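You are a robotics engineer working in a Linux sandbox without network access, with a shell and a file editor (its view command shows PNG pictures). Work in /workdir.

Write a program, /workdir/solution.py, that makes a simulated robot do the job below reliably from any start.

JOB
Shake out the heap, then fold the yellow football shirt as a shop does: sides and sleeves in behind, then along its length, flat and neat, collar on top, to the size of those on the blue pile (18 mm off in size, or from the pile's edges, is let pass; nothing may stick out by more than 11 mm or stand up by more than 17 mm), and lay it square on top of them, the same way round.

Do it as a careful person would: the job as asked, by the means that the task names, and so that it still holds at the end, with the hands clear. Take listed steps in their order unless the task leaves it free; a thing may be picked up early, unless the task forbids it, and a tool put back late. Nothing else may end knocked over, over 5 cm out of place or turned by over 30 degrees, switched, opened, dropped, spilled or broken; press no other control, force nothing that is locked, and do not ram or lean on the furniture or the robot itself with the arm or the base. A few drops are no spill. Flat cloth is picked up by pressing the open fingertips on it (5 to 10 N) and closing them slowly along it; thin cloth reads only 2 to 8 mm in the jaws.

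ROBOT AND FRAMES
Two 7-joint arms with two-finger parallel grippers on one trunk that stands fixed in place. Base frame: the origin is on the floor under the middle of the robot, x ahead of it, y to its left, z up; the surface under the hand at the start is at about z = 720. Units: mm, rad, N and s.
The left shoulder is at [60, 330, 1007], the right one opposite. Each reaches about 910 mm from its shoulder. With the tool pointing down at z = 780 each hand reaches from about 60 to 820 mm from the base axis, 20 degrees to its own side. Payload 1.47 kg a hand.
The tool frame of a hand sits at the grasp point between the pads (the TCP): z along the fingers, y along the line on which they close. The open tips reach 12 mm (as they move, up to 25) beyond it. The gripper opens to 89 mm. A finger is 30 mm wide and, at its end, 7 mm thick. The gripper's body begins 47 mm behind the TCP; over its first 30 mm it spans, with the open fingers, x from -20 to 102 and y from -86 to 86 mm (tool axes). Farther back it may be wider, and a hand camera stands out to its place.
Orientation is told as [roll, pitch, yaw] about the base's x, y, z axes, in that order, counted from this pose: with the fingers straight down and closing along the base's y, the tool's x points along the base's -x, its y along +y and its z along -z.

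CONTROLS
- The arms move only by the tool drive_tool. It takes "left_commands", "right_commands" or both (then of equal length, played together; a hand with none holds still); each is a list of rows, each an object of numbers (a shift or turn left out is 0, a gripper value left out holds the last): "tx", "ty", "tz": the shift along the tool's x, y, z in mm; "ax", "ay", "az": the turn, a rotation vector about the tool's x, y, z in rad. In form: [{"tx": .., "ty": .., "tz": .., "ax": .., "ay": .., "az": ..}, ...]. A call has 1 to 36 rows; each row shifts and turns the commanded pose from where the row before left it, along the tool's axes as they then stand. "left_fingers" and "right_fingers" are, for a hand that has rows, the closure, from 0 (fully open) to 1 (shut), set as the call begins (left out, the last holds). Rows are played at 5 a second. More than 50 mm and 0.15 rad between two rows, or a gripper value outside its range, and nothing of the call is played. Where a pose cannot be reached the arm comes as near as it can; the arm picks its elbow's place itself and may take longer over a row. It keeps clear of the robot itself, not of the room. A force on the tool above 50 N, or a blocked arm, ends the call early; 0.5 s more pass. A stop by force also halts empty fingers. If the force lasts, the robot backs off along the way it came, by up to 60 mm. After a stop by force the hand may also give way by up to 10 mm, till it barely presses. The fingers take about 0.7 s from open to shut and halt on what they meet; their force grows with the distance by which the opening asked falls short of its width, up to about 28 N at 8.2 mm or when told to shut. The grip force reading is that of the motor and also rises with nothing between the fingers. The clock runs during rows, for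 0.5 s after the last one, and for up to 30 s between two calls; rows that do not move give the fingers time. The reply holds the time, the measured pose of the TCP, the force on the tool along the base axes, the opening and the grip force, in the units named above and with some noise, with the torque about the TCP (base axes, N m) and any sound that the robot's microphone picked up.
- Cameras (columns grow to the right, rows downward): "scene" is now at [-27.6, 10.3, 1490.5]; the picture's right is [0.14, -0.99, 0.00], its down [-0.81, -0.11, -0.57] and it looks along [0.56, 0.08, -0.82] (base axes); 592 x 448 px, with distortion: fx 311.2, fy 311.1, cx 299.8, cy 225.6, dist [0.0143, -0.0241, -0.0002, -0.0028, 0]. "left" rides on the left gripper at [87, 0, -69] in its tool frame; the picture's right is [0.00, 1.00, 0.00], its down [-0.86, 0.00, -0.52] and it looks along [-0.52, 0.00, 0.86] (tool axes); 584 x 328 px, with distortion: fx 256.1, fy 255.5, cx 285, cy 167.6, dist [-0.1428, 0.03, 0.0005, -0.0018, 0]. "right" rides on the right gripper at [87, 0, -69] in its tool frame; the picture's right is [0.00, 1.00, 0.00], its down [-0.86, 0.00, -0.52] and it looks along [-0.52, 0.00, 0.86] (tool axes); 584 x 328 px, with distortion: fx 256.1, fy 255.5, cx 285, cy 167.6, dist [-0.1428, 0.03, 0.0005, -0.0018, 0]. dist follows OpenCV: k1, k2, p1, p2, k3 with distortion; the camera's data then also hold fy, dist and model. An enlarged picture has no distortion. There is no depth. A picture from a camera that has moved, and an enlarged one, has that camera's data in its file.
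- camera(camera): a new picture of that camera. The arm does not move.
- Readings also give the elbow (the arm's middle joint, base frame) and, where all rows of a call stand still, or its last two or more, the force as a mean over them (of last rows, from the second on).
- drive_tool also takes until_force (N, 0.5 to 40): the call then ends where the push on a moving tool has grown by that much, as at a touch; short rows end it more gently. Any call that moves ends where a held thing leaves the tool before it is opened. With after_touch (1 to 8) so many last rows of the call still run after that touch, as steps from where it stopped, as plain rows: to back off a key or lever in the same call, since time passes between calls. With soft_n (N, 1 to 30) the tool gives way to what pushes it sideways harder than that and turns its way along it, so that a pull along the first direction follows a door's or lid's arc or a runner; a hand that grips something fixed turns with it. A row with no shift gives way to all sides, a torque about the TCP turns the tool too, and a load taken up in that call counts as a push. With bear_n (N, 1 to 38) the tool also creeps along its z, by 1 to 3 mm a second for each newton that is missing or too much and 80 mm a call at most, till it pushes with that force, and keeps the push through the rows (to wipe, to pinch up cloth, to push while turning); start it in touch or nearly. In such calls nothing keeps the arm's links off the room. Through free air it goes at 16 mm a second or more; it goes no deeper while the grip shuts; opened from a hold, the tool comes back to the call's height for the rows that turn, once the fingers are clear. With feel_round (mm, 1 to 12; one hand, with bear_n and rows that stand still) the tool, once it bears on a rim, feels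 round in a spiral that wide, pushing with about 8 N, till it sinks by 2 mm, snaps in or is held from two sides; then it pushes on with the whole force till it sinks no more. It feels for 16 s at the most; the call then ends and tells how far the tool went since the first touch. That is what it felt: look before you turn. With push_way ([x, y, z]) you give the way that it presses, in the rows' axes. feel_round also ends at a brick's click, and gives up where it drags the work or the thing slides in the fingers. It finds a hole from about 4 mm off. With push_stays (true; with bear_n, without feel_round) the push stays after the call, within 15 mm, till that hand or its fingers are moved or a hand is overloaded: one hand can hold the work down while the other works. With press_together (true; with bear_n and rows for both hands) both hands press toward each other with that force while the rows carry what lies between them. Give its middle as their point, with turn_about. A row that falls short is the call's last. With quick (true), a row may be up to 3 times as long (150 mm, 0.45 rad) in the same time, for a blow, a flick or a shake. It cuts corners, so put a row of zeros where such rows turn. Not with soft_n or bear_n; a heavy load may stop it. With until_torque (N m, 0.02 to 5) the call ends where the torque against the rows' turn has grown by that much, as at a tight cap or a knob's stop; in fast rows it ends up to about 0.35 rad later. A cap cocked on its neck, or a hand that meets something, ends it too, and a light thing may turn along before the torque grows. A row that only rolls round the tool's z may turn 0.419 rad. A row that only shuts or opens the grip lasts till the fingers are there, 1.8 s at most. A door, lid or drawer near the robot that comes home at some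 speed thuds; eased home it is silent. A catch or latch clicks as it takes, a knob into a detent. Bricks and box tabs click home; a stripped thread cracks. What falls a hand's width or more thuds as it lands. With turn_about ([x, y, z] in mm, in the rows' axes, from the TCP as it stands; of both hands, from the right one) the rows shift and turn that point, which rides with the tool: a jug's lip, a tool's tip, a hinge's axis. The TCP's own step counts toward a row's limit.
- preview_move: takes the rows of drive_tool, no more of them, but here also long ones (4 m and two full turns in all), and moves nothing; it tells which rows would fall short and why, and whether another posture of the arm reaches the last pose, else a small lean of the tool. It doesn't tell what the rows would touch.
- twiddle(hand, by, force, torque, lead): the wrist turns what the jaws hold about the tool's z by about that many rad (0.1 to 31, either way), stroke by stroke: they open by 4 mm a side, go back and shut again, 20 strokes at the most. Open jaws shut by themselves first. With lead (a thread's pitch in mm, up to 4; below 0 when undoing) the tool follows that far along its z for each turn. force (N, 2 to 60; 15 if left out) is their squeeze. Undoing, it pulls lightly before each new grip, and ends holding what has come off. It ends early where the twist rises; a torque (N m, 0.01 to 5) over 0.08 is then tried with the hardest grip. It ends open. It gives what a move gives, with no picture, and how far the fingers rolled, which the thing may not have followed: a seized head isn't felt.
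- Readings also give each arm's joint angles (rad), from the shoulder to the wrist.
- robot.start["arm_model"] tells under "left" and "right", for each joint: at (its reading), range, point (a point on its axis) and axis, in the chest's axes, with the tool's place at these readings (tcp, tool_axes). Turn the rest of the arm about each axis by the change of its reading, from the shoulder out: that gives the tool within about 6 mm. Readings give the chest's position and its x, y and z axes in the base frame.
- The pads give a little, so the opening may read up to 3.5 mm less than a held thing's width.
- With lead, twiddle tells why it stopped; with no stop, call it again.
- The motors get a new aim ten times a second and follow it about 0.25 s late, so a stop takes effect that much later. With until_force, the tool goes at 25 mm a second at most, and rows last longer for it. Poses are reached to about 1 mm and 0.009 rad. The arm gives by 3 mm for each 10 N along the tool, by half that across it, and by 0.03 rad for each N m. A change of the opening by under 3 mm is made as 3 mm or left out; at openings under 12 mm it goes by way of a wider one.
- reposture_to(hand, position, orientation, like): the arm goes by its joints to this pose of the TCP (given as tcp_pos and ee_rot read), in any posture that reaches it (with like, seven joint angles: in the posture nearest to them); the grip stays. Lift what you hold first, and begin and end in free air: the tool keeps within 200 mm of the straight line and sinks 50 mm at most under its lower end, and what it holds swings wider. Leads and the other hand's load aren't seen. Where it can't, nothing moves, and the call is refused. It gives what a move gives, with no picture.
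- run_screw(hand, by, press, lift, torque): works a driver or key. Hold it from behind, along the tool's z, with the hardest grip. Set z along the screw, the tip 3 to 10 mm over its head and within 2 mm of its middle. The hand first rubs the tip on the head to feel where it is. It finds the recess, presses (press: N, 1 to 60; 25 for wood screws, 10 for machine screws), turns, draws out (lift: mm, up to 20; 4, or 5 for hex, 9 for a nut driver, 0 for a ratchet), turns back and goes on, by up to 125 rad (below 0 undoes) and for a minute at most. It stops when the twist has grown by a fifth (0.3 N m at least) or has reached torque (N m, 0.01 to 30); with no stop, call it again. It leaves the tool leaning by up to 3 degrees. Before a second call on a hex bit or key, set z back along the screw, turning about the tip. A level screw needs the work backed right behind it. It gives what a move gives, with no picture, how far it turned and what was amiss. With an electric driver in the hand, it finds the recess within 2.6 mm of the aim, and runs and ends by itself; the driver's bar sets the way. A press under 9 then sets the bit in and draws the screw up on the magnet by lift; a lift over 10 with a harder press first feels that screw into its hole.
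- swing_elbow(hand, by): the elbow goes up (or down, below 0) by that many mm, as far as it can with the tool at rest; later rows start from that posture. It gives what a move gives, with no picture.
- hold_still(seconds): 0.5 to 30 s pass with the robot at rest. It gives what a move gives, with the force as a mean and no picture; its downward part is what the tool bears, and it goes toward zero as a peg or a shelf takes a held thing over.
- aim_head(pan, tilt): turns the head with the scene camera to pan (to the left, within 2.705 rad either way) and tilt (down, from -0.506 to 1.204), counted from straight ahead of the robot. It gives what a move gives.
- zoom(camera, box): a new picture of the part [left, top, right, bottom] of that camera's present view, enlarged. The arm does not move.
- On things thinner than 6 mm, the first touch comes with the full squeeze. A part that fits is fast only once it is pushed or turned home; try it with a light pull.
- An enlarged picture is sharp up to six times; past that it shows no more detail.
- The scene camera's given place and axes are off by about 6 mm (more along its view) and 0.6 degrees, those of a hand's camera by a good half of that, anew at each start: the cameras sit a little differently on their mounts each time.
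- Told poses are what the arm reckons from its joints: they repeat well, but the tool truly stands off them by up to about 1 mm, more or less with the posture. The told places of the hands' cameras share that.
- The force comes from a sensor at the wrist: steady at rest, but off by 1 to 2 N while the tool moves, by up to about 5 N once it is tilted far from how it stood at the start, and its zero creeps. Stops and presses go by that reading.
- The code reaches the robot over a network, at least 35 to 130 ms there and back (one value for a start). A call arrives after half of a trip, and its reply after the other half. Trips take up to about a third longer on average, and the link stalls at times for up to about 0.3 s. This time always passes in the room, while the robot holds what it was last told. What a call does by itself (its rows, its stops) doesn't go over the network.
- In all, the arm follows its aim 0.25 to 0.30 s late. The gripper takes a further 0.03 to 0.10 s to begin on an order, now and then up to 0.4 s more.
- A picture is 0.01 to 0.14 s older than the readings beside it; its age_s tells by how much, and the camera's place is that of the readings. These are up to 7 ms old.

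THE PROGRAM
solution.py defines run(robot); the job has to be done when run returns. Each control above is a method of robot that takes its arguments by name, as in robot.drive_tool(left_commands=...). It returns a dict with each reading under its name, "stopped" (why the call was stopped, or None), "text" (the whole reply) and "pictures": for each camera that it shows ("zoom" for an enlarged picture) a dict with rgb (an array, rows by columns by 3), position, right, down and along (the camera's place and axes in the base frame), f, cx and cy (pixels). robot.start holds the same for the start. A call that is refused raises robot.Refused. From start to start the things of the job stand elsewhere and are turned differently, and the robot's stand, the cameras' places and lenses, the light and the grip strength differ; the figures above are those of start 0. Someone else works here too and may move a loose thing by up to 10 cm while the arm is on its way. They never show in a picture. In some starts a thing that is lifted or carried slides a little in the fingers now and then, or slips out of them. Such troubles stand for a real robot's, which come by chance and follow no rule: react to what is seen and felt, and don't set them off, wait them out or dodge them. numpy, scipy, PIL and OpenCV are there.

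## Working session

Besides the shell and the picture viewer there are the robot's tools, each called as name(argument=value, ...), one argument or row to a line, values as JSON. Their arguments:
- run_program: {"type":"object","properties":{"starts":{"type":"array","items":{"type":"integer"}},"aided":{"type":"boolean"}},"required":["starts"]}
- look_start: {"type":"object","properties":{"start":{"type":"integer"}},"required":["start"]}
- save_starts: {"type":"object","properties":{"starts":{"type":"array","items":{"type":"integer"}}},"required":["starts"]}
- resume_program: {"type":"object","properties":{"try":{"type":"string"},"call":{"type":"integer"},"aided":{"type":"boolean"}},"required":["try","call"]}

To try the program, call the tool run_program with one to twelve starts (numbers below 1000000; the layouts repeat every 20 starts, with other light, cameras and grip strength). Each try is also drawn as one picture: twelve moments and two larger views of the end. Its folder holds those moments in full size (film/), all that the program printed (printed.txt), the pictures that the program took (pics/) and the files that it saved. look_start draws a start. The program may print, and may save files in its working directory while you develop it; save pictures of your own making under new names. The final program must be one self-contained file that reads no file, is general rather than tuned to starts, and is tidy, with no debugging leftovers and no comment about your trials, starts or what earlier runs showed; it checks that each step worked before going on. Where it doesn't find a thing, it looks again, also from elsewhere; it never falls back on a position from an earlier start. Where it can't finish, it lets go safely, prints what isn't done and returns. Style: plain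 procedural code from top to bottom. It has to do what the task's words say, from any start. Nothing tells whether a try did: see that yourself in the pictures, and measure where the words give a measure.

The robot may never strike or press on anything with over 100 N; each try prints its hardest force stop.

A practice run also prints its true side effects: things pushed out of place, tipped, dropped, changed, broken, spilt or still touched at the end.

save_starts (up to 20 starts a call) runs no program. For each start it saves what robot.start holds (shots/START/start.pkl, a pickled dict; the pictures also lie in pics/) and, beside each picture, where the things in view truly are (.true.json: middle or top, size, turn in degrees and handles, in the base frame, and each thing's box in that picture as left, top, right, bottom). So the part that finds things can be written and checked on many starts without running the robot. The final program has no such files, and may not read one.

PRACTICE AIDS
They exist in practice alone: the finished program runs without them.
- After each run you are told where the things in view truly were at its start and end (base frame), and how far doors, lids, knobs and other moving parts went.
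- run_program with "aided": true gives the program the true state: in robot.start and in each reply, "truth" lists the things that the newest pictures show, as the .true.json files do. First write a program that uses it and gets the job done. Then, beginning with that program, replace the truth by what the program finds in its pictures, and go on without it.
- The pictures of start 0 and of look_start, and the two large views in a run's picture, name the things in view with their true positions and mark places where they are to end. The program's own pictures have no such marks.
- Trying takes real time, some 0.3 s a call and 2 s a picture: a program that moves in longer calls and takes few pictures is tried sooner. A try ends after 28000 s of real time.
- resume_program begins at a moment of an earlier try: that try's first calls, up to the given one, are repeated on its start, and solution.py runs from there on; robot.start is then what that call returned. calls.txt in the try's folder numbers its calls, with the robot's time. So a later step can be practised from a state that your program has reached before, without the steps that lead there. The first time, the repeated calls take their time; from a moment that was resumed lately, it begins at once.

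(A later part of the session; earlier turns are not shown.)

View /tmp/s.png

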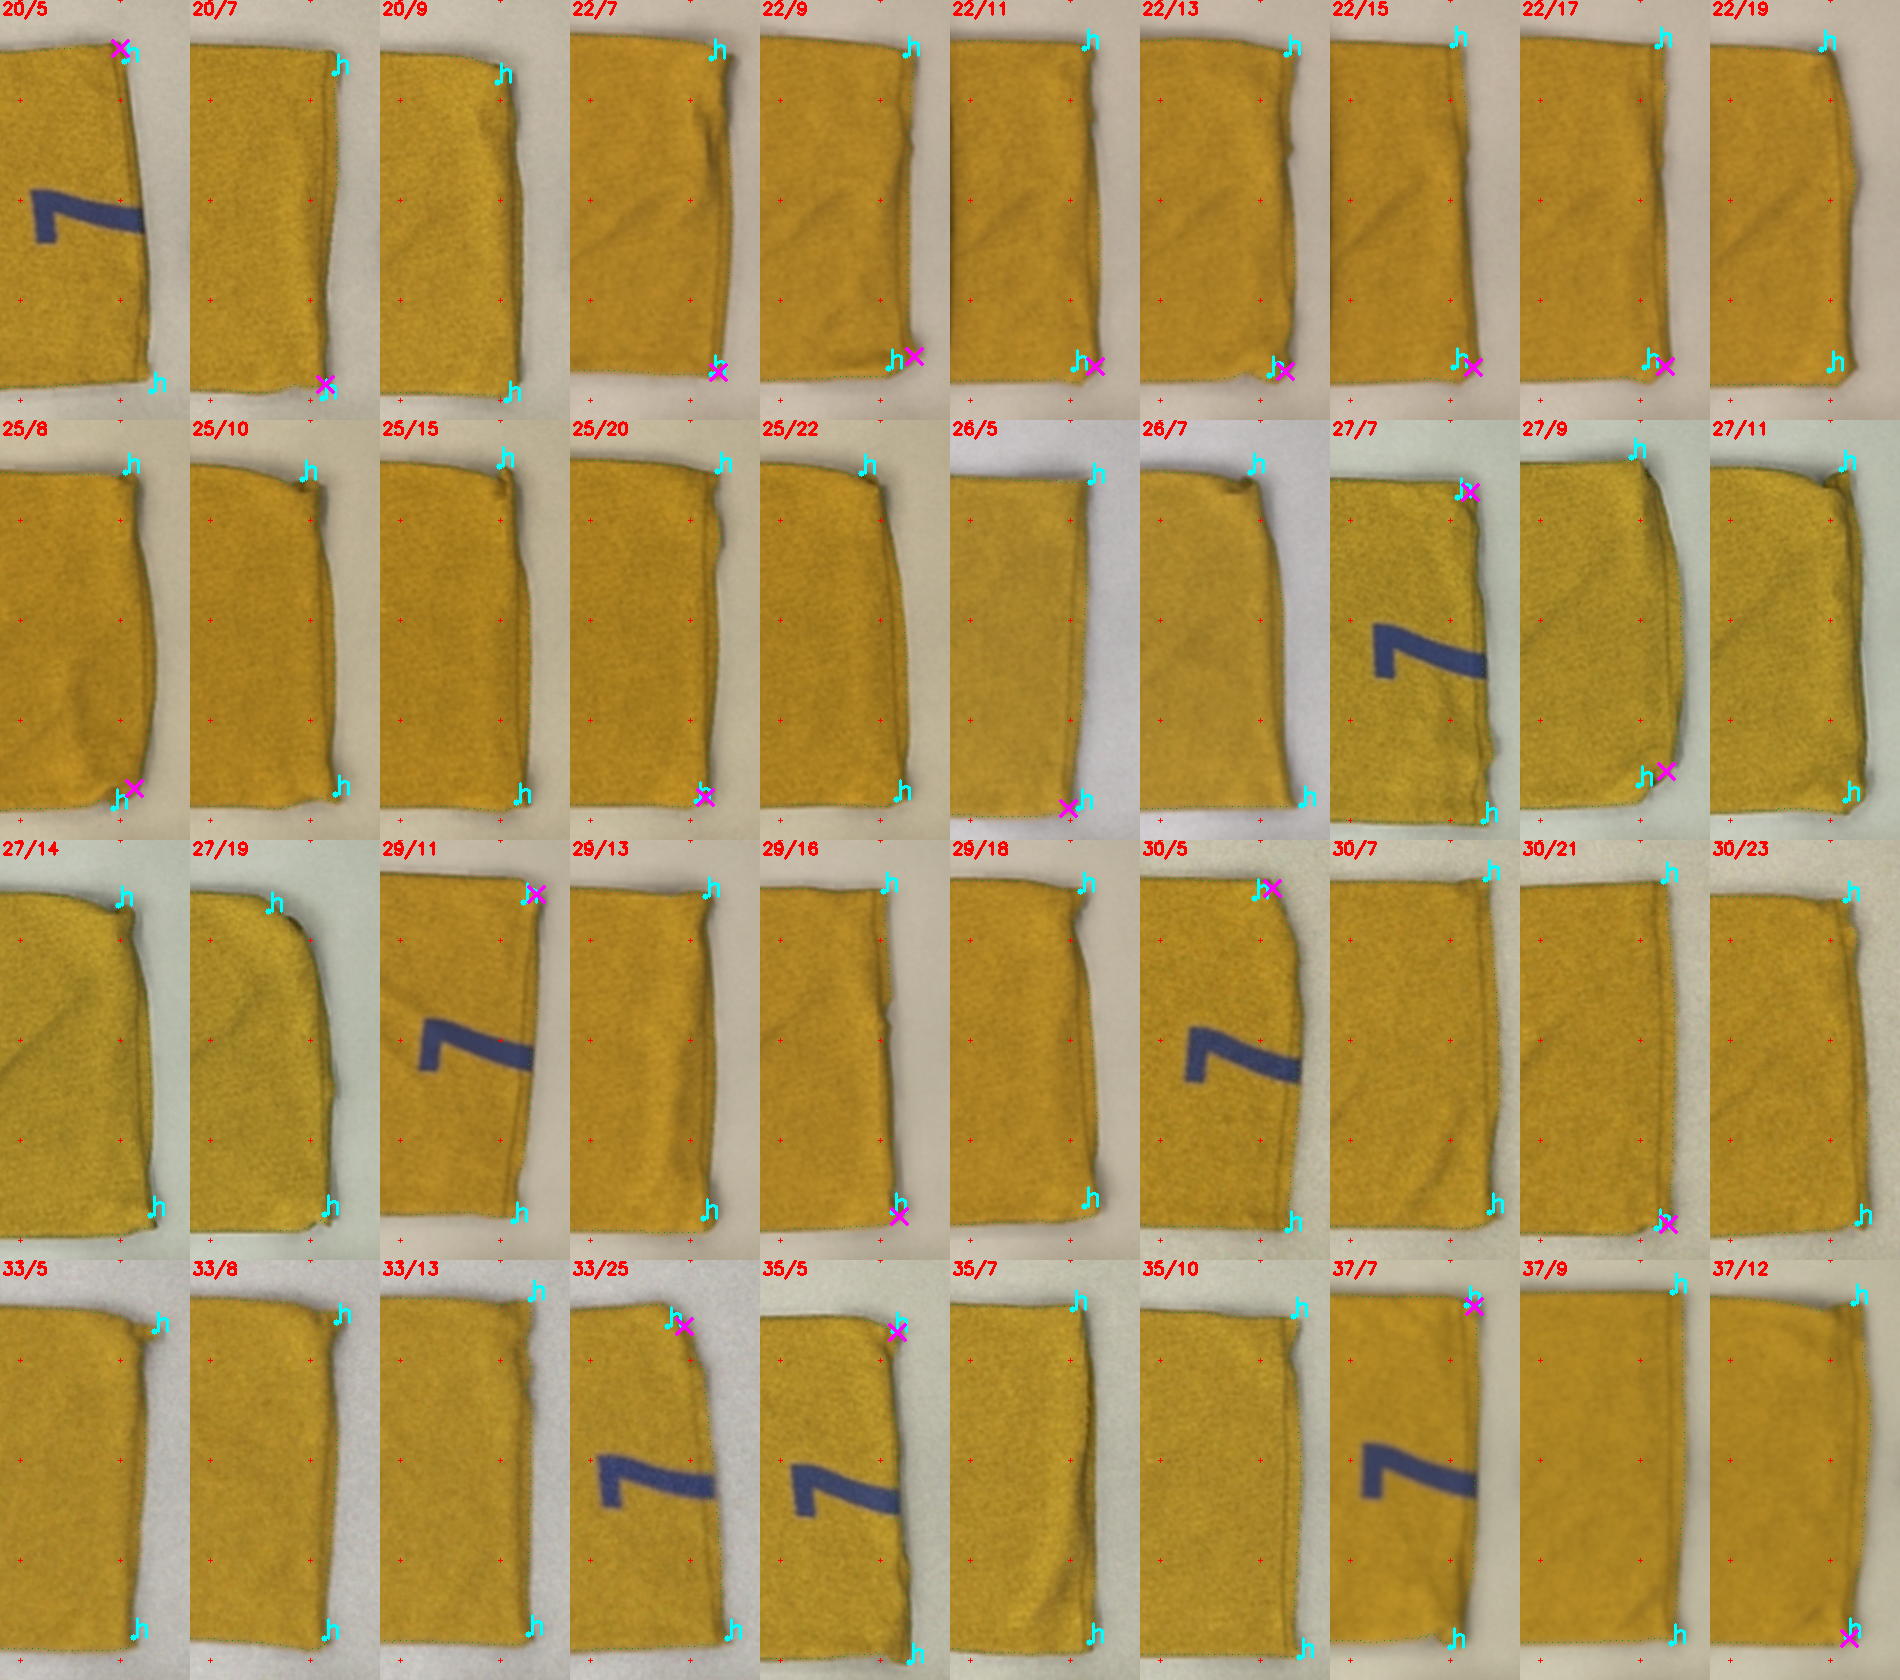

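```bash
cd /workdir/dev; R=../runs/045_start; grep -A12 "^look 5 " ${R}29/log.txt | cut -c1-230; grep -B8 -A12 "^REFUSED" ${R}29/log.txt | cut -c1-200; grep -h "STOP" ../runs/045*/log.txt | cut -c1-220; for r in ../runs/045*; do grep -hE "^        r " $r/log.txt | sed 's/.* e \[//' | tr -d ']' | awk -F, -v r=$r 'BEGIN{m=0}{if($2<m)m=$2}END{print r,m}'; done
```

```text
look 5 call 66 t 126.3
state away area 124136.0 number 0.0
fit 0.928 547.591
held [('sleeve', 1), ('hem', -1)] free [('sleeve', -1)]
  #67 t=130.9 r=771 drive_tool {'left_fingers': 0.62, 'right_fingers': 0.62, 'left_commands': 11, 'right_commands': 11, 'quick': True} 
        l [391.7, 373.0, 886.8] [0.0, 0.004, -0.677] F [0.1, 0.1, 0.0] o 33.4 q [-0.337, -0.354, 0.209, 2.634, 0.091, 0.859, 2.264] e [12.9, 302.0, 1300.0]
        r [702.8, -23.3, 891.6] [0.002, -0.052, -1.077] F [0.1, 0.1, -0.1] o 33.8 q [0.456, 1.196, 0.038, 0.391, -0.087, 1.553, -1.593] e [321.2, -200.1, 1066.0]
        TEXT 67 ['right hand out of reach, approached as far as the arm can: row 10 (row 10: the arm is stretched; short by 9.0 mm and 0.017 rad)']
MISSED [33.4, 33.8]
  #68 t=132.5 r=772 drive_tool {'left_fingers': 0.62, 'right_fingers': 0.62, 'left_commands': 1, 'right_commands': 1} 
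        l [391.7, 373.0, 886.8] [0.0, 0.004, -0.677] F [0.2, 0.1, 0.3] o 33.4 q [-0.337, -0.353, 0.208, 2.634, 0.091, 0.859, 2.264] e [12.9, 302.0, 1300.0]
        r [703.0, -23.3, 891.1] [0.002, -0.052, -1.077] F [-0.3, 0.3, 0.1] o 33.8 q [0.456, 1.196, 0.038, 0.391, -0.087, 1.552, -1.593] e [321.2, -200.1, 1066.0]
  #69 t=133.3 r=773 drive_tool {'left_commands': 2, 'right_commands': 2} 
        l [546.3, 8.8, 763.0] [-0.099, -0.19, -3.119] F [3.4, 1.7, 3.9] o 36.1 q [0.431, 0.803, 0.195, 1.456, -0.129, 1.11, 0.663] e [280.0, 218.0, 1173.1]
        r [419.8, 10.0, 748.2] [-0.119, 0.18, 3.135] F [-4.4, -2.0, 4.0] o 35.3 q [0.386, 0.428, 0.318, 2.302, -0.609, 0.258, 1.236] e [209.0, -251.9, 1253.0]
  #369 t=701.9 r=4009 drive_tool {'left_commands': 2, 'right_commands': 2} 
        l [561.4, -0.9, 850.0] [-0.105, -0.178, -3.119] F [0.2, 0.1, 0.0] o 36.1 q [0.447, 0.744, 0.197, 1.295, -0.117, 1.321, 0.66] e [269.3, 219.0, 1188.0]
        r [403.0, -2.4, 832.1] [-0.103, 0.178, 3.133] F [0.0, 0.7, -0.2] o 35.3 q [0.22, 0.145, 0.543, 2.388, -0.284, 0.445, 0.995] e [139.1, -285.1, 1290.0]
  #370 t=703.2 r=4010 drive_tool {'left_commands': 2, 'right_commands': 2} 
        l [559.7, 2.3, 866.7] [0.0, 0.007, -3.122] F [5.4, -0.4, 3.7] o 36.1 q [0.3, 0.545, 0.346, 1.625, -0.215, 1.002, 0.735] e [239.9, 256.1, 1232.1]
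        r [403.5, 0.6, 857.0] [0.021, 0.0, -3.138] F [-5.7, 1.0, -4.2] o 35.3 q [0.216, 0.211, 0.572, 2.154, -0.175, 0.833, 0.895] e [156.0, -280.1, 1284.2]
REFUSED it found no way there; nothing moved
  #371 t=705.2 r=4012 drive_tool {'right_commands': 6, 'quick': True} 
        r [393.7, -113.5, 972.8] [0.002, -0.021, -1.562] F [-0.5, 0.6, -0.1] o 35.3 q [0.12, -0.258, 0.431, 2.265, 0.096, 1.122, -1.084] e [29.1, -312.1, 1301.9]
  #372 t=706.5 r=4013 reposture_to {'hand': 'right', 'like': [0.3, -0.49, 0, 2.15, 0, 1.47, -1.3], 'position': [(380.0), (-230.0), (1086.0)], 'orientation': [(0.0), (0.0), (-1.570)]} 
        r [379.8, -230.5, 1086.0] [0.004, -0.002, -1.574] F [-0.6, 0.6, -0.2] o 35.3 q [0.295, -0.485, 0.007, 2.159, 0.002, 1.464, -1.267] e [-27.1, -356.2, 1290.9]
  #373 t=708.9 r=4015 reposture_to {'hand': 'left', 'like': [0.2, -0.2, 0, 1.26, -0.08, 1.72, 0.18], 'position': [(470.084), (270.0), (1330.423)], 'orientation': [(0.0), (0.349), (3.141)]} 
        l [470.9, 269.1, 1329.7] [-0.004, 0.349, 3.14] F [-0.1, 0.1, 0.4] o 36.1 q [0.12, -0.19, 0.052, 1.264, -0.052, 1.723, 0.155] e [55.7, 328.2, 1305.1]
  #374 t=711.0 r=4016 drive_tool {'left_fingers': 0.0, 'left_commands': 2} 
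        l [469.8, 269.6, 1330.9] [-0.004, 0.351, 3.138] F [0.2, -0.1, 0.1] o 88.9 q [0.12, -0.192, 0.051, 1.262, -0.052, 1.726, 0.154] e [55.0, 328.2, 1305.1]
  #375 zoom {'camera': 'left', 'box': [120, 10, 470, 260]}
        truth [[517.0, 6.0, 733.0], [440.0, 21.0, 735.0], [484.0, 399.0, 745.0], [435.0, 367.0, 734.0]] neck [465.0, 459.0, 722.0] open 0.49 top 755.0
look 26 call 375 t 711.0
strip [[ -83.54  -86.92  -92.24  -95.52  -96.86  -98.18  -99.49  -98.8  -100.12  -99.43  -96.74]
  #251 t=480.0 r=2719 drive_tool {'left_commands': 2, 'right_commands': 2} STOP stopped in row 1 (left hand): the arm was blocked (arm near the other arm); the commanded pose is now the measured one
../runs/045_start20  -359.1
../runs/045_start22  -357.1
../runs/045_start25  -357.0
../runs/045_start26  -358.9
../runs/045_start27  -359.0
../runs/045_start29  -359.3
../runs/045_start30  -359.1
../runs/045_start33  -358.1
../runs/045_start35  -357.0
../runs/045_start37  -357.1
../runs/045_start38  -358.1
../runs/045_start39  -359.0
```

```bash
cd /workdir/dev; ls; cat build.sh lim.py; cat a_motion.py
```

```text
a_motion.py
b_vision.py
back.py
base.py
build.sh
c_spread.py
crops.py
d_fold.py
dbg.py
e20.py
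e21.py
e22.py
e23.py
e24.py
e25.py
e26.py
e37.py
e38.py
e39.py
e41.py
e42.py
e43.py
e44.py
fit_dev.py
flatq.py
judge.py
kin.py
lim.py
mock.py
mockall.py
old
pinches.py
prim.py
pulls.py
rows.py
sheet.py
show.sh
swivel.py
util.py
#!/bin/bash
# build.sh [extra files]: development build with the debugging hooks
cd /workdir/dev; cat a_motion.py b_vision.py c_spread.py d_fold.py dbg.py "$@" > ../solution.py; python3 -m py_compile ../solution.py
S['limit']=720; S['once']=True
"""Shakes out a yellow shirt, folds it as a shop does and lays it on the blue pile."""
import cv2
import numpy as np
from scipy import ndimage
from scipy.spatial.transform import Rotation as Rot

HANDS = ("left", "right")
SIDE = {"left": 1, "right": -1}
SHOULDER = {h: np.array([60.0, 330.0 * SIDE[h], 1007.0]) for h in HANDS}
DOWN = np.diag([-1.0, 1.0, -1.0])
FINGERTIP, HAND_LENGTH = 26.0, 273.0
WRIST_LIMIT = -440.0
TABLE, PILE_TOP = 720.0, 761.0
PILE_SIZE = (215.0, 244.0)
# The flat shirt: offset from its middle line, and distance from the hem.
HEM, SLEEVE, COLLAR = (167, 0), (260, 355), (57, 474)
HALF = np.array([(0, 0), HEM, (170, 283), (210, 268), SLEEVE, (152, 424), COLLAR, (0, 457)], float)
OUTLINE = np.vstack([HALF, HALF[-2:0:-1] * [-1, 1]])
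# Where each hand waits: fingertip place, yaw, lean and the arm's joint angles.
PARKED = {"left": (np.array([479, 270, 1306]), np.pi, [0, -0.35, 0], [0.2, -0.2, 0, 1.26, -0.08, 1.72, 0.18]),
          "right": (np.array([380, -230, 1060]), -np.pi / 2, [0, 0, 0], [0.3, -0.49, 0, 2.15, 0, 1.47, -1.3])}
CAMERAS_LEFT = {"left": 1.5 * np.pi, "right": -np.pi / 2}
CAMERAS_INWARD = {"left": np.pi / 2, "right": -np.pi / 2}
S = {}


# ---------------------------------------------------------------- moving

def unit(v):
    v = np.asarray(v, float)
    return v / max(np.linalg.norm(v), 1e-9)


def heading(angle):
    return np.array([np.cos(angle), np.sin(angle)])


def bearing(v):
    return np.arctan2(v[1], v[0])


def across(a):
    return np.array([a[1], -a[0]])


def call(name, **args):
    reply = getattr(S["robot"], name)(**args)
    if "left_tcp_pos" in reply:
        S["last"] = reply
    dbg_call(name, args, reply)  #DBG
    return reply


def tcp(h):
    return np.array(S["last"][h + "_tcp_pos"], float)


def frame(h):
    return Rot.from_euler("xyz", S["last"][h + "_ee_rot"]).as_matrix() @ DOWN


def aim(h):
    """The pose that the hand was last told to take, as far as it is known."""
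    p, R = S["aim"].get(h, (tcp(h), frame(h)))
    return (p, R) if np.linalg.norm(p - tcp(h)) < 12 else (tcp(h), frame(h))


def tips(h):
    p, R = aim(h)
    return p + FINGERTIP * R[:, 2]


def tool(yaw, lean=(0, 0, 0)):
    return (Rot.from_rotvec(lean) * Rot.from_euler("z", yaw)).as_matrix() @ DOWN


def split(R, near):
    """An orientation as a yaw, near the given one, and a lean, which is a rotation vector."""
    hinge = np.cross([0, 0, -1.0], R[:, 2])
    lean = unit(hinge) * np.arctan2(np.linalg.norm(hinge), -R[2, 2])
    yaw = bearing((Rot.from_rotvec(-lean).as_matrix() @ R @ DOWN)[:, 0])
    return near + (yaw - near + np.pi) % (2 * np.pi) - np.pi, lean


def yaw_and_lean(h):
    return split(aim(h)[1], SIDE[h] * (S["last"][h + "_joint angles"][6] + 2.7))


def wrist_toward(way):
    """The lean that moves the wrist that way, by an angle equal to the vector's length."""
    return np.array([-way[1], way[0], 0.0])


def lean_for(h, tip, hinge=None, base=(0, 0, 0)):
    """The least lean (about the hinge, if given) beyond the base with which the fingertips reach the point."""
    over = -SIDE[h] * tip[1]
    crowded = np.clip((440 - tip[0]) / 180, 0, 1) * np.clip((over - 40) / 140, 0, 1)
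    out = unit((tip - SHOULDER[h])[:2] - [550 * crowded, 0])
    hinge = across(out) if hinge is None else hinge * (1 if hinge @ across(out) >= 0 else -1)
    wanted = crowded * np.clip((over - 70) / 420, 0, 0.8) * (hinge @ across(out))
    angles = np.arange(-30, 75) * 0.02
    leans = np.outer(angles, [*hinge, 0]) + base
    z = Rot.from_rotvec(leans).apply([0, 0, -1.0])
    wrist = tip - HAND_LENGTH * z - SHOULDER[h]
    along = (wrist * z).sum(1)
    reach = np.hypot(along, np.linalg.norm(wrist - along[:, None] * z, axis=1) - 76)
    return leans[np.argmin(np.maximum(np.abs(reach - 407) - 222, 0) + 10 * np.abs(angles - wanted))]


def play(paths, fingers=None, **options):
    """Drives the hands along equally long lists of poses, one row for each pose."""
    for i in range(0, len(next(iter(paths.values()))), 36):
        args = {h + "_fingers": float(closure) for h, closure in (fingers or {}).items()}
        for h, path in paths.items():
            p, R = aim(h)
            args[h + "_commands"] = []
            for q, Q in path[i:i + 36]:
                row = (*(R.T @ (q - p)), *Rot.from_matrix(R.T @ Q).as_rotvec())
                args[h + "_commands"].append(dict(zip(("tx", "ty", "tz", "ax", "ay", "az"), map(float, row))))
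                p, R = q, Q
        reply = call("drive_tool", **args, **options)
        arrived = not reply["stopped"]
        for h, path in paths.items():
            S["aim"][h] = path[i:i + 36][-1]
            arrived = arrived and ("bear_n" in options or np.linalg.norm(tcp(h) - S["aim"][h][0]) < 35)
            if reply["stopped"] or "bear_n" in options or "out of reach" in reply["text"]:
                del S["aim"][h]
        if not arrived:
            return False
    return True


def move(*legs, step=45.0, fingers=None, **options):
    """Each leg maps a hand to (fingertip place, yaw, lean). With no yaw it is kept; with no lean it suits the reach."""
    quick = step > 45
    now = {h: (tips(h), *yaw_and_lean(h)) for leg in legs for h in leg}
    paths = {h: [] for h in now}
    for leg in legs:
        goal, rows = dict(now), 1
        for h, given in leg.items():
            p, yaw, lean = (*given, None, None)[:3]
            p = np.array(p, float)
            goal[h] = (p, now[h][1] if yaw is None else yaw, lean_for(h, p) if lean is None else np.array(lean, float))
            shift, turn, tilt = (np.linalg.norm(b - a) for a, b in zip(now[h], goal[h]))
            rows = max(rows, int(np.ceil(max(shift / step, (turn + tilt) / (0.3 if quick else 0.13)) - 1e-6)))
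        for h in now:
            for k in range(1, rows + 1):
                p, yaw, lean = (a + (b - a) * k / rows for a, b in zip(now[h], goal[h]))
                R = tool(yaw, lean)
                paths[h].append((p - FINGERTIP * R[:, 2], R))
        now = goal
    return play(paths, fingers, **({"quick": True} if quick else {}), **options)


def stay(hands, rows=1, fingers=None, **options):
    return play({h: [aim(h)] * rows for h in hands}, fingers, **options)


def shifted(hands, shift):
    return {h: (tips(h) + shift,) for h in hands}


def pair(middle, z, width, angle, yaws=CAMERAS_LEFT):
    """Both hands on a level line; at angle 0 it runs along y, and the hands turn with it.

    Hands that are close together lean apart, and both lean away from the wall."""
    outward = {h: SIDE[h] * heading(angle + np.pi / 2) for h in HANDS}
    places = {h: np.array([*(middle + width / 2 * outward[h]), z]) for h in HANDS}
    ways = {h: max(190 - width, 0) / 400 * outward[h] for h in HANDS}
    off_wall = [0, max((WRIST_LIMIT - places["right"][1]) / HAND_LENGTH - ways["right"][1], 0)]
    return {h: (places[h], yaws[h] + angle, lean_for(h, places[h], base=wrist_toward(ways[h] + off_wall))) for h in HANDS}


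def jaw_yaw(way, near):
    """The yaw nearest to the given one at which the jaws close along that way."""
    return near + (bearing(way) - near) % np.pi - np.pi / 2


def holds(hands):
    return all(1.0 < S["last"][h + "_opening"] < 25 for h in hands)


def pinch(spots, closure=0.62, z=TABLE, tilt=(0, 0)):
    """Presses the open fingertips on the cloth at each hand's (place, yaw), shuts them along it and tries the hold.

    A tilt moves the wrists that way, so that the finger on that side stands lower."""
    middle, poses = np.mean([p for p, _ in spots.values()], 0), {}
    for h, (p, yaw) in spots.items():
        apart = wrist_toward(max(95 - np.linalg.norm(p - middle), 0) / 200 * unit(p - middle))
        lean = lean_for(h, np.array([*p, z]), heading(yaw + np.pi / 2), apart)
        poses[h] = split(Rot.from_rotvec(wrist_toward(tilt)).as_matrix() @ tool(yaw, lean), yaw)

    def above(height):
        return {h: ([*spots[h][0], z + height + 20 * np.sin(np.linalg.norm(lean))], yaw, lean) for h, (yaw, lean) in poses.items()}

    if move(above(140), above(60), step=110, fingers={h: closure for h in spots}) and move(above(9), step=26):
        stay(spots, 4, bear_n=6)
        stay(spots, 2, {h: 1 for h in spots}, bear_n=6)
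        log('shut', [S["last"][h + "_opening"] for h in spots], [tips(h) for h in spots], [poses[h][1] for h in spots])  #DBG
        if holds(spots) and move({h: (tips(h) + [0, 0, 22], *poses[h]) for h in spots}) and holds(spots):
            return True
    log('MISSED', [S["last"][h + "_opening"] for h in spots])  #DBG
    release(spots, closure)
    return False


def release(hands, closure=0.62):
    stay(hands, 1, {h: closure for h in hands})
    move({h: (tips(h) - 90 * aim(h)[1][:, 2], None, yaw_and_lean(h)[1]) for h in hands})


def put_down():
    """Lowers whatever the hands still hold onto the table, and lets go of it."""
    log('PUT DOWN', [S["last"][h + "_opening"] for h in HANDS], [tips(h) for h in HANDS])  #DBG
    if any(holds([h]) and tips(h)[2] > 860 for h in HANDS):
        yaws = {h: yaw_and_lean(h)[0] for h in HANDS}
        width = np.clip(np.linalg.norm(tips("left") - tips("right")), 180, 300)
        move({h: ([*tips(h)[:2], max(tips(h)[2], 1200)],) for h in HANDS},
             *(pair([470, 200], z, width, 0, yaws) for z in (1200, 800)))
    release(HANDS)


def park():
    """Takes the hands up and out of the way, with the elbows upright; from there the left camera sees the table."""
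    if any(tips(h)[2] < 835 for h in HANDS):
        move({h: ([*tips(h)[:2], max(tips(h)[2], 840)],) for h in HANDS})
    for h in sorted(HANDS, key=lambda h: SIDE[h] * tips(h)[1]):
        place, yaw, lean, joints = PARKED[h]
        R = tool(yaw, lean)
        pose = {"position": list(place - FINGERTIP * R[:, 2]), "orientation": list(Rot.from_matrix(R @ DOWN).as_euler("xyz"))}
        for _ in range(2):
            try:
                call("reposture_to", hand=h, like=joints, **pose)
                S["aim"].pop(h, None)
                break
            except S["robot"].Refused as why:
                log('REFUSED', why)  #DBG
                move({h: ((tips(h) + place) / 2, yaw)}, step=110)
        else:
            move({h: (place, yaw, lean)}, step=110)


def pull():
    """How hard the cloth draws the two hands toward each other."""
    force = np.subtract(S["last"]["right_ft_force"], S["last"]["left_ft_force"])
    return force @ unit(tips("left") - tips("right"))
```

```bash
cd /workdir/dev; cat b_vision.py
```

```text
# ---------------------------------------------------------------- seeing

CELL = 2.0
GRID = np.array([900.0, 720.0]) - CELL * np.stack(np.mgrid[:400, :680], -1)
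ON_TABLE = (GRID[..., 0] > 150) & (GRID[..., 0] < 772) & (GRID[..., 1] > -580) & (GRID[..., 1] < 645)


def project(pic, points):
    d = np.asarray(points, float) - pic["position"]
    z = np.maximum(d @ pic["along"], 1.0)
    x, y = np.clip(d @ pic["right"] / z, -2, 2), np.clip(d @ pic["down"] / z, -2, 2)
    if pic.get("dist") is not None:
        k1, k2, p1, p2, k3 = pic["dist"]
        r2 = x * x + y * y
        k = 1 + r2 * (k1 + r2 * (k2 + r2 * k3))
        x, y = x * k + 2 * p1 * x * y + p2 * (r2 + 2 * x * x), y * k + p1 * (r2 + 2 * y * y) + 2 * p2 * x * y
    return np.stack([pic["f"] * x + pic["cx"], pic.get("fy", pic["f"]) * y + pic["cy"]], -1)


def sample(pic, points):
    """The picture's colours at an array of points in the room; black where it doesn't show them."""
    uv = project(pic, points).astype(np.float32)
    return cv2.remap(cv2.GaussianBlur(pic["rgb"].astype(np.float32), (0, 0), 0.7), uv[..., 0], uv[..., 1], cv2.INTER_LINEAR)


def top_view(pic, z):
    return sample(pic, np.dstack([GRID, np.full(GRID.shape[:2], z)]))


def colours(pic, view):
    """Masks of the yellow and the blue in a view, judged against the colour of the table."""
    table = top_view(pic, TABLE)[ON_TABLE]
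    table = table[table[:, 0] > 0]
    grey = table[(table[:, 2] > 0.6 * table[:, 0]) & (table[:, 2] < 1.3 * table[:, 0])]
    r, g, b = np.moveaxis(view / (np.median(grey, 0) if len(grey) else 150), -1, 0)
    return (b < 0.31 * (r + g)) & (g > 0.6 * r) & (r > 0.12), (b > 0.65 * (r + g)) & (b > 0.15)


def disc(radius):
    return cv2.getStructuringElement(cv2.MORPH_ELLIPSE, (2 * int(radius / CELL) + 1,) * 2)


def morph(mask, operation, radius):
    return cv2.morphologyEx(mask.astype(np.uint8), operation, disc(radius)) > 0


def largest(mask):
    labels, count = ndimage.label(mask)
    return labels == 1 + np.argmax(np.bincount(labels.ravel())[1:]) if count else mask


def hull(mask):
    out = np.zeros(mask.shape, np.uint8)
    if mask.any():
        cv2.fillConvexPoly(out, cv2.convexHull(cv2.findNonZero(mask.astype(np.uint8))), 1)
    return out > 0


def shirt_in(yellow, blue):
    """Masks of the shirt and of the blue number on its front."""
    cloth = largest(morph(yellow, cv2.MORPH_OPEN, 2))
    pile = morph(morph(blue, cv2.MORPH_OPEN, 18), cv2.MORPH_DILATE, 14)
    number = morph(blue & ~pile & hull(cloth), cv2.MORPH_OPEN, 2)
    whole = cloth | morph(cloth | number, cv2.MORPH_CLOSE, 4) & morph(number, cv2.MORPH_DILATE, 6)
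    return ndimage.binary_fill_holes(whole), number


def look(close=False, z=TABLE + 4):
    """Looks down on the table with the left hand's camera; gives the masks of the shirt and its number."""
    park()
    stay(["left"], 2, {"left": 0})
    if close:
        pic = call("zoom", camera="left", box=[120, 10, 470, 260])["pictures"]["zoom"]
    else:
        pic = call("camera", camera="left")["pictures"]["left"]
    yellow, blue = colours(pic, top_view(pic, z))
    dbg_look(pic, z, shirt_in(yellow & ON_TABLE, blue)[0])  #DBG
    return shirt_in(yellow & ON_TABLE, blue)


def area(mask):
    return mask.sum() * CELL ** 2


def extreme(P, way):
    reach = P @ unit(way)
    return P[reach > reach.max() - 2.5].mean(0)


def inward(P, corner):
    return unit(P[np.linalg.norm(P - corner, axis=1) < 45].mean(0) - corner)


def bluntness(mask):
    """On the outline, the share of the neighbourhood that is cloth; it is small at a sharp corner."""
    filled = cv2.filter2D(mask.astype(np.float32), -1, disc(40) / np.float32(disc(40).sum()))
    return np.where(mask & ~ndimage.binary_erosion(mask), filled, np.inf)


def far_corner(mask, origin):
    """A point of the outline that is both far from the origin and sharp."""
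    return GRID.reshape(-1, 2)[np.argmax(np.linalg.norm(GRID - origin, axis=2) - 250 * bluntness(mask))]


def sharp_corners(mask):
    blunt = bluntness(mask)
    return list(GRID[(blunt == ndimage.minimum_filter(blunt, 41)) & (blunt < 0.38)])


def spot(pose, u, v):
    """A pose is (origin, direction of the collar); u runs across the shirt and v along it."""
    return pose[0] + u * across(pose[1]) + v * pose[1]


def local(pose, P):
    return (P - pose[0]) @ across(pose[1]), (P - pose[0]) @ pose[1]


def sides(pose, P, spans):
    """The least and the greatest offset of the cloth at each distance from the hem."""
    u, v = local(pose, P)
    rows = [u[np.abs(v - s) < 3] for s in spans]
    return np.array([(r.min() - 0.5, r.max() + 0.5) if len(r) else (0, 0) for r in rows])


def body_pose(P, a, length=200):
    """Middle of the hem and direction of the collar, from the straight sides of the body."""
    spans = np.arange(40, length + 1, 10)
    for _ in range(4):
        pose = (across(a) * np.median(P @ across(a)) + a * np.percentile(P @ a, 1), a)
        slope, shift = np.polyfit(spans, sides(pose, P, spans).mean(1), 1)
        pose = (spot(pose, shift, 0), unit(a + slope * across(a)))
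        a = pose[1]
    u, v = local(pose, P)
    hem = np.median([v[np.abs(u - s) < 3].min(initial=99) for s in range(-80, 81, 10)]) - 0.5
    return spot(pose, 0, hem), a


def neck(pose, P):
    """Offset of the collar's middle, and the distance of its top from the hem."""
    Q = np.column_stack(local(pose, P))
    halves = [Q[np.abs(Q[:, 0] - side * 60) < 45] for side in (1, -1)]
    return np.mean([extreme(half, [0, 1]) if len(half) else (0, 0) for half in halves], 0) + [0, 1.5]


def top_edge(pose, P, offset):
    u, v = local(pose, P)
    return v[np.abs(u - offset) < 3].max(initial=0)


def misfit(mask, pose):
    """The greatest half width of a patch that lies in the mask or in the flat shirt's outline, but not in both."""
    flat = np.zeros(mask.shape, np.uint8)
    corners = (GRID[0, 0] - [spot(pose, u, v) for u, v in OUTLINE]) / CELL
    cv2.fillPoly(flat, [np.round(corners[:, ::-1]).astype(np.int32)], 1)
    return CELL * ndimage.distance_transform_edt(mask != (flat > 0)).max()


def folded_corners(mask, ends):
    """Fits the shirt's outline, folded over the line between the two ends, to the mask.

    Gives the places of the corners that are at these ends, and of those that lie free."""
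    line, cell = (ends["right"], unit(ends["left"] - ends["right"])), 7
    span = np.linalg.norm(ends["left"] - ends["right"])

    def cells(u, v):
        return np.round(np.stack([v, u], -1) / cell).astype(np.int32) + 20

    u, v = local(line, GRID[mask])
    seen = np.zeros((110, 130), bool)
    seen[tuple(np.clip(cells(-u, v), 0, [129, 109]).T[::-1])] = True
    rim = np.vstack([np.linspace(a, b, int(np.linalg.norm(b - a) / 40) + 1, endpoint=False)
                     for a, b in zip(OUTLINE, np.roll(OUTLINE, -1, 0))])
    fits = []
    for a, b in ((a, b) for a in rim[rim[:, 0] >= 0] for b in rim if abs(np.linalg.norm(b - a) - span) < 45):
        u, v = local((a, unit(b - a)), OUTLINE)
        shape = np.zeros(seen.shape, np.uint8)
        for side in (1, -1):
            cv2.fillPoly(shape, [cells(side * u, v)], 1)
        shape[:20] = 0
        shift = np.clip(np.round(np.argwhere(seen).mean(0) - np.argwhere(shape).mean(0)), -4, 4).astype(int)
        moved = np.roll(shape > 0, shift, (0, 1))
        fits.append(((moved & seen).sum() / (moved | seen).sum(), a, b, shift * cell, shape))
    held, free = {}, {}
    log('fit', max([fit[0] for fit in fits] + [0]), span)  #DBG
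    if not fits or max(fit[0] for fit in fits) < 0.78:
        return held, free
    a, b, shift, shape = max(fits, key=lambda fit: fit[0])[1:]
    for name, corner, way in (("sleeve", SLEEVE, (1, 0.25)), ("hem", HEM, (1, -1))):
        for side in (1, -1):
            p = np.multiply(corner, [side, 1])
            (u, u2), (v, v2) = local((a, unit(b - a)), np.array([p, p + 30 * unit(way) * [side, 1]]))
            place, ahead = (spot(line, -abs(i) - shift[0], j + shift[1]) for i, j in ((u, v), (u2, v2)))
            near = GRID[mask][np.linalg.norm(GRID[mask] - place, axis=1) < 70]
            if min(np.linalg.norm(p - a), np.linalg.norm(p - b)) < 70:
                held[name, side] = ends["right" if np.linalg.norm(p - a) < 70 else "left"]
            elif len(near) and not shape[tuple(cells(abs(u2), v2)[::-1])]:
                free[name, side] = extreme(near, ahead - place)
    return held, free


def fit_box(P, a):
    """Middle, direction and size of the rectangle round the points, with the direction near a."""
    turn = np.radians(cv2.minAreaRect(P.astype(np.float32))[2])
    a = heading(bearing(a) + (turn - bearing(a) + np.pi / 4) % (np.pi / 2) - np.pi / 4)
    u, v = local((np.zeros(2), a), P)
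    middle = spot((np.zeros(2), a), (u.min() + u.max()) / 2, (v.min() + v.max()) / 2)
    return (middle, a), np.ptp(u) + 1, np.ptp(v) + 1


def look_down(place):
    """A picture from straight above a place, by the right hand's camera."""
    move({"right": ([place[0] - 25, max(place[1], -410), 1080], -np.pi, [0, -0.42, 0])}, step=120, fingers={"right": 0})
    stay(["right"], 2)
    return call("camera", camera="right")["pictures"]["right"]


def find_pile():
    """Middle and direction of the blue pile, as seen from straight above it, or None."""
    for place in ([520, -290], [620, -400], [400, -200]):
        for _ in range(3):
            pic = look_down(place)
            mask = largest(morph(colours(pic, top_view(pic, PILE_TOP - 4))[1] & ON_TABLE, cv2.MORPH_OPEN, 6))
            if area(mask) < 8000:
                break
            pile, *size = fit_box(GRID[mask], heading(0))
            log('pile', pile, size)  #DBG
            if np.abs(np.subtract(size, PILE_SIZE)).max() < 30 and np.linalg.norm(pile[0] - place) < 60:
                return pile
            place = pile[0]
    return None
```

```bash
cd /workdir/dev; cat c_spread.py
```

```text
# ---------------------------------------------------------------- shaking out

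HANG = np.array([485.0, 160.0])


def shake(hands):
    up, down = shifted(hands, [0, 0, 0]), shifted(hands, [0, 0, -95])
    return move(down, down, up, up, down, down, up, step=100) and holds(hands)


def draw_out(P, corner, depth):
    """Lifts the shirt by one corner, shakes it and lays it out to the left."""
    way = inward(P, corner)
    dbg_mark([corner])  #DBG
    if not pinch({"left": (corner + depth * way, jaw_yaw(way, 2.7))}):
        return False
    done = move(shifted(["left"], [0, 0, 140]), {"left": ([450, 110, 1230], np.pi)}, {"left": ([450, 90, 1390],)}, step=110)
    done = done and holds(["left"]) and shake(["left"])
    done = move({"left": ([450, 90, 1310],)}, {"left": ([450, 560, 765],)}, step=65) and done and holds(["left"])
    release(["left"], 0.45)
    return done


def by_side(a, b):
    return dict(zip(HANDS, sorted((a, b), key=lambda p: -p[1])))


def within_reach(ends):
    apart = ends["left"] - ends["right"]
    return (np.linalg.norm(apart) > 260 and apart[1] > 60
            and all(np.linalg.norm(p - SHOULDER[h][:2]) < 760 for h, p in ends.items()))


def corner_grips(P, ends, depth):
    """Places and yaws at which the jaws close across the corner that each hand is to take."""
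    grips = {}
    for h, corner in ends.items():
        way = inward(P, corner)
        turn = (bearing(way) + SIDE[h] * np.pi / 2 + np.pi) % (2 * np.pi) - np.pi
        most = bearing(corner - SHOULDER[h][:2]) + (5.6 if h == "left" else -0.6)
        grips[h] = (corner + depth * way, min(CAMERAS_LEFT[h] + np.clip(turn, -2, 2), most))
    return grips


def hang_up():
    """Lifts the pinched shirt, spreads it till it is taut and shakes it; gives the hands' distance, or 0."""
    width = min(np.linalg.norm(tips("left") - tips("right")) - 20, 470)
    if not (move(shifted(HANDS, [0, 0, 100]), pair(HANG, 1170, width, 0), step=80) and holds(HANDS)):
        return 0
    slack = pull()
    while pull() - slack < 4 and width < 564:
        width = min(width + (8 if pull() - slack > 2.5 else 20), 564)
        if not (move(pair(HANG, 1170, width, 0)) and holds(HANDS)):
            return 0
    log('taut', width, pull() - slack)  #DBG
    width -= 14
    return width if move(pair(HANG, 1170, width, 0)) and shake(HANDS) else 0


def lay_away(width):
    """Lays the hanging shirt down, drawing it away from the robot."""
    path = ((300, 1110), (300, 1060), (620, 790), (680, 740))
    return move(*(pair([x, 240], z, width - 6, 0) for x, z in path), step=60) and holds(HANDS)


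def crosswise(y, height, width):
    return pair([HANG[0], y], TABLE + height, width, -np.pi / 2)


def lay_crosswise(width):
    """Turns the shirt that hangs by its sleeves and lays it down to the left; the way back opens out the collar."""
    turn = [pair(HANG - [0, 200 * k], 1170 - 50 * k, width, -np.pi / 2 * k) for k in (0.25, 0.5, 0.75, 1)]
    path = ((-40, 350), (210, 170), (245, 150), (228, 115), (215, 70), (212, 12))
    if S['variant']: path = ((-40, 350), (210, 170), (245, 150), (222, 112), (200, 65), (192, 12))  #DBG
    return (move(*turn, step=40) and holds(HANDS)
            and move(*(crosswise(y, height, width) for y, height in path), step=35) and holds(HANDS))


def pull_shoulders(P, pose, depth):
    """Draws the shoulders away from the hem, which pulls out the ridge between the sleeves."""
    angle = bearing(pose[1]) - np.pi
    spots = {h: (spot(pose, SIDE[h] * 100, top_edge(pose, P, SIDE[h] * 100) - depth), CAMERAS_LEFT[h] + angle) for h in HANDS}
    dbg_mark([s[0] for s in spots.values()])  #DBG
    if pinch(spots):
        start = min(local(pose, tips(h)[:2])[1] for h in HANDS)
        hem = np.clip(pose[0][1], -40, -10)
        path = ((max(385, start + 10), 45), (max(420, start + 15), 25), (max(436, start + 20), 8))
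        move(*(crosswise(hem + v, height, 200) for v, height in path), step=18)
        release(HANDS)


def next_corners(mask):
    """In a shirt that was laid away from the robot: both sleeve tips if they are sure, and single corners, best first."""
    P = GRID[mask]
    far_edge = P[P[:, 0] > min(620, P[:, 0].max() - 60)]
    ends = {h: extreme(far_edge, [0.4, SIDE[h]]) for h in HANDS}
    held, free = folded_corners(mask, ends)
    log('held', list(held), 'free', list(free))  #DBG
    held_tips, free_tips = ([p for (name, _), p in found.items() if name == "sleeve"] for found in (held, free))
    sure = len(held) == len(held_tips + free_tips) == 2 and len(held_tips) and ends["left"][1] - ends["right"][1] > 500
    middle = (ends["left"] + ends["right"]) / 2
    others = [p for p in sharp_corners(mask) if min(np.linalg.norm(p - end) for end in ends.values()) > 80]
    corners = (sorted(free_tips, key=lambda p: p[0]) + sorted(held_tips, key=lambda p: -abs(p[1] - P[:, 1].mean()))[:1]
               + sorted(others, key=lambda p: abs(p[1] - middle[1])) + [ends["right"]])
    return by_side(*held_tips, *free_tips) if sure else None, corners


def fetch():
    """Looks for the shirt on the right of the table and brings it back to the middle; tells whether it was seen."""
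    for view in ([500, -280], [600, -400]):
        pic = look_down(view)
        yellow, blue = colours(pic, top_view(pic, PILE_TOP))
        mask = shirt_in(yellow & ON_TABLE, blue)[0]
        if area(mask) > 5000:
            break
    else:
        return False
    place = GRID[np.unravel_index(np.argmax(ndimage.distance_transform_edt(mask)), mask.shape)]
    move({"right": ([*place, 860], -np.pi)}, step=110, fingers={"right": 0.4})
    move({"right": ([*place, TABLE],)}, until_force=3)
    if pinch({"right": (place, -np.pi)}, 0.4, tips("right")[2]):
        move({"right": ([*place, 1250],)}, {"right": ([450, 100, 1250],)}, {"right": ([450, 130, 800],)}, step=70)
        release(["right"], 0.4)
    return True


def shake_out():
    """Turns the heap into a flat shirt, front down and collar to the left; tells whether that came off.

    Hanging by its lowest point twice brings far corners to the ends. Hanging by these shows the sleeve tips,
    and hanging by the sleeve tips lets the shirt be laid out."""
    state, rounds, misses, pulls = "heap", 0, 0, 0
    state = S.pop('state', state)  #DBG
    for _ in range(60):
        mask, number = look(state == "crosswise")
        if area(mask) < 5000 or GRID[mask][:, 1].mean() < -110:
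            if not fetch():
                return False
            state = "heap"
            continue
        P, depth, ends = GRID[mask], (13, 20, 9)[misses % 3], None
        log('state', state, 'area', area(mask), 'number', area(number))  #DBG
        corner = far_corner(mask, P[len(P) * misses // 7 % len(P)] if misses > 1 else P.mean(0))
        if state in ("lifted", "drawn") and misses < 2:
            corner = far_corner(mask, extreme(P, [0, 1]))
            ends = by_side(far_corner(mask, corner), corner) if state == "drawn" else None
        elif state == "away" and misses < 3:
            ends, corners = next_corners(mask)
            corner = corners[(0, 0, 1, 0, 2)[rounds % 5] % len(corners)]
        elif state == "crosswise" and misses < 3:
            pose = body_pose(P, heading(np.pi / 2))
            body, top = np.ptp(sides(pose, P, range(40, 161, 20)), axis=1), neck(pose, P)[1]
            sleeves = [np.sum(side * local(pose, P)[0] > 178) * CELL ** 2 for side in (1, -1)]
            log('crosswise', S['variant'], pose, body, neck(pose, P), 'misfit', misfit(mask, pose), sleeves)  #DBG
            face_down = area(number) < 300
            if face_down and pose[1][1] > 0.96 and np.abs(body - 2 * HEM[0]).max() < 35:
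                if misfit(mask, pose) < 16 and min(sleeves) > 4500:
                    return True
                if pulls < 3 and min(top_edge(pose, P, u) for u in (150, -150)) + 22 < top < 410:
                    pull_shoulders(P, pose, (15, 20, 12)[pulls])
                    pulls += 1
                    continue
            far = 1 if face_down else -1
            ends = {"left": extreme(P, [far, 0.2]), "right": extreme(P, [-far, -1.5])}
            corner = ends["left"]
        if ends is None or not within_reach(ends):
            if draw_out(P, corner, depth):
                state, rounds, misses = "lifted" if state == "heap" else "drawn", rounds + (state == "away"), 0
            else:
                state, misses = "heap", misses + 1
            continue
        dbg_mark(ends.values())  #DBG
        if not pinch(corner_grips(P, ends, depth)):
            misses += 1
            continue
        width, misses, pulls = hang_up(), 0, 0
        by_sleeves = state == "away" and width > 505
        if width and (lay_crosswise(width) if by_sleeves else lay_away(width)):
            state, rounds = "crosswise" if by_sleeves else "away", rounds + (state == "away" and not by_sleeves)
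            release(HANDS)
        else:
            state = "heap"
            put_down()
    return False
```

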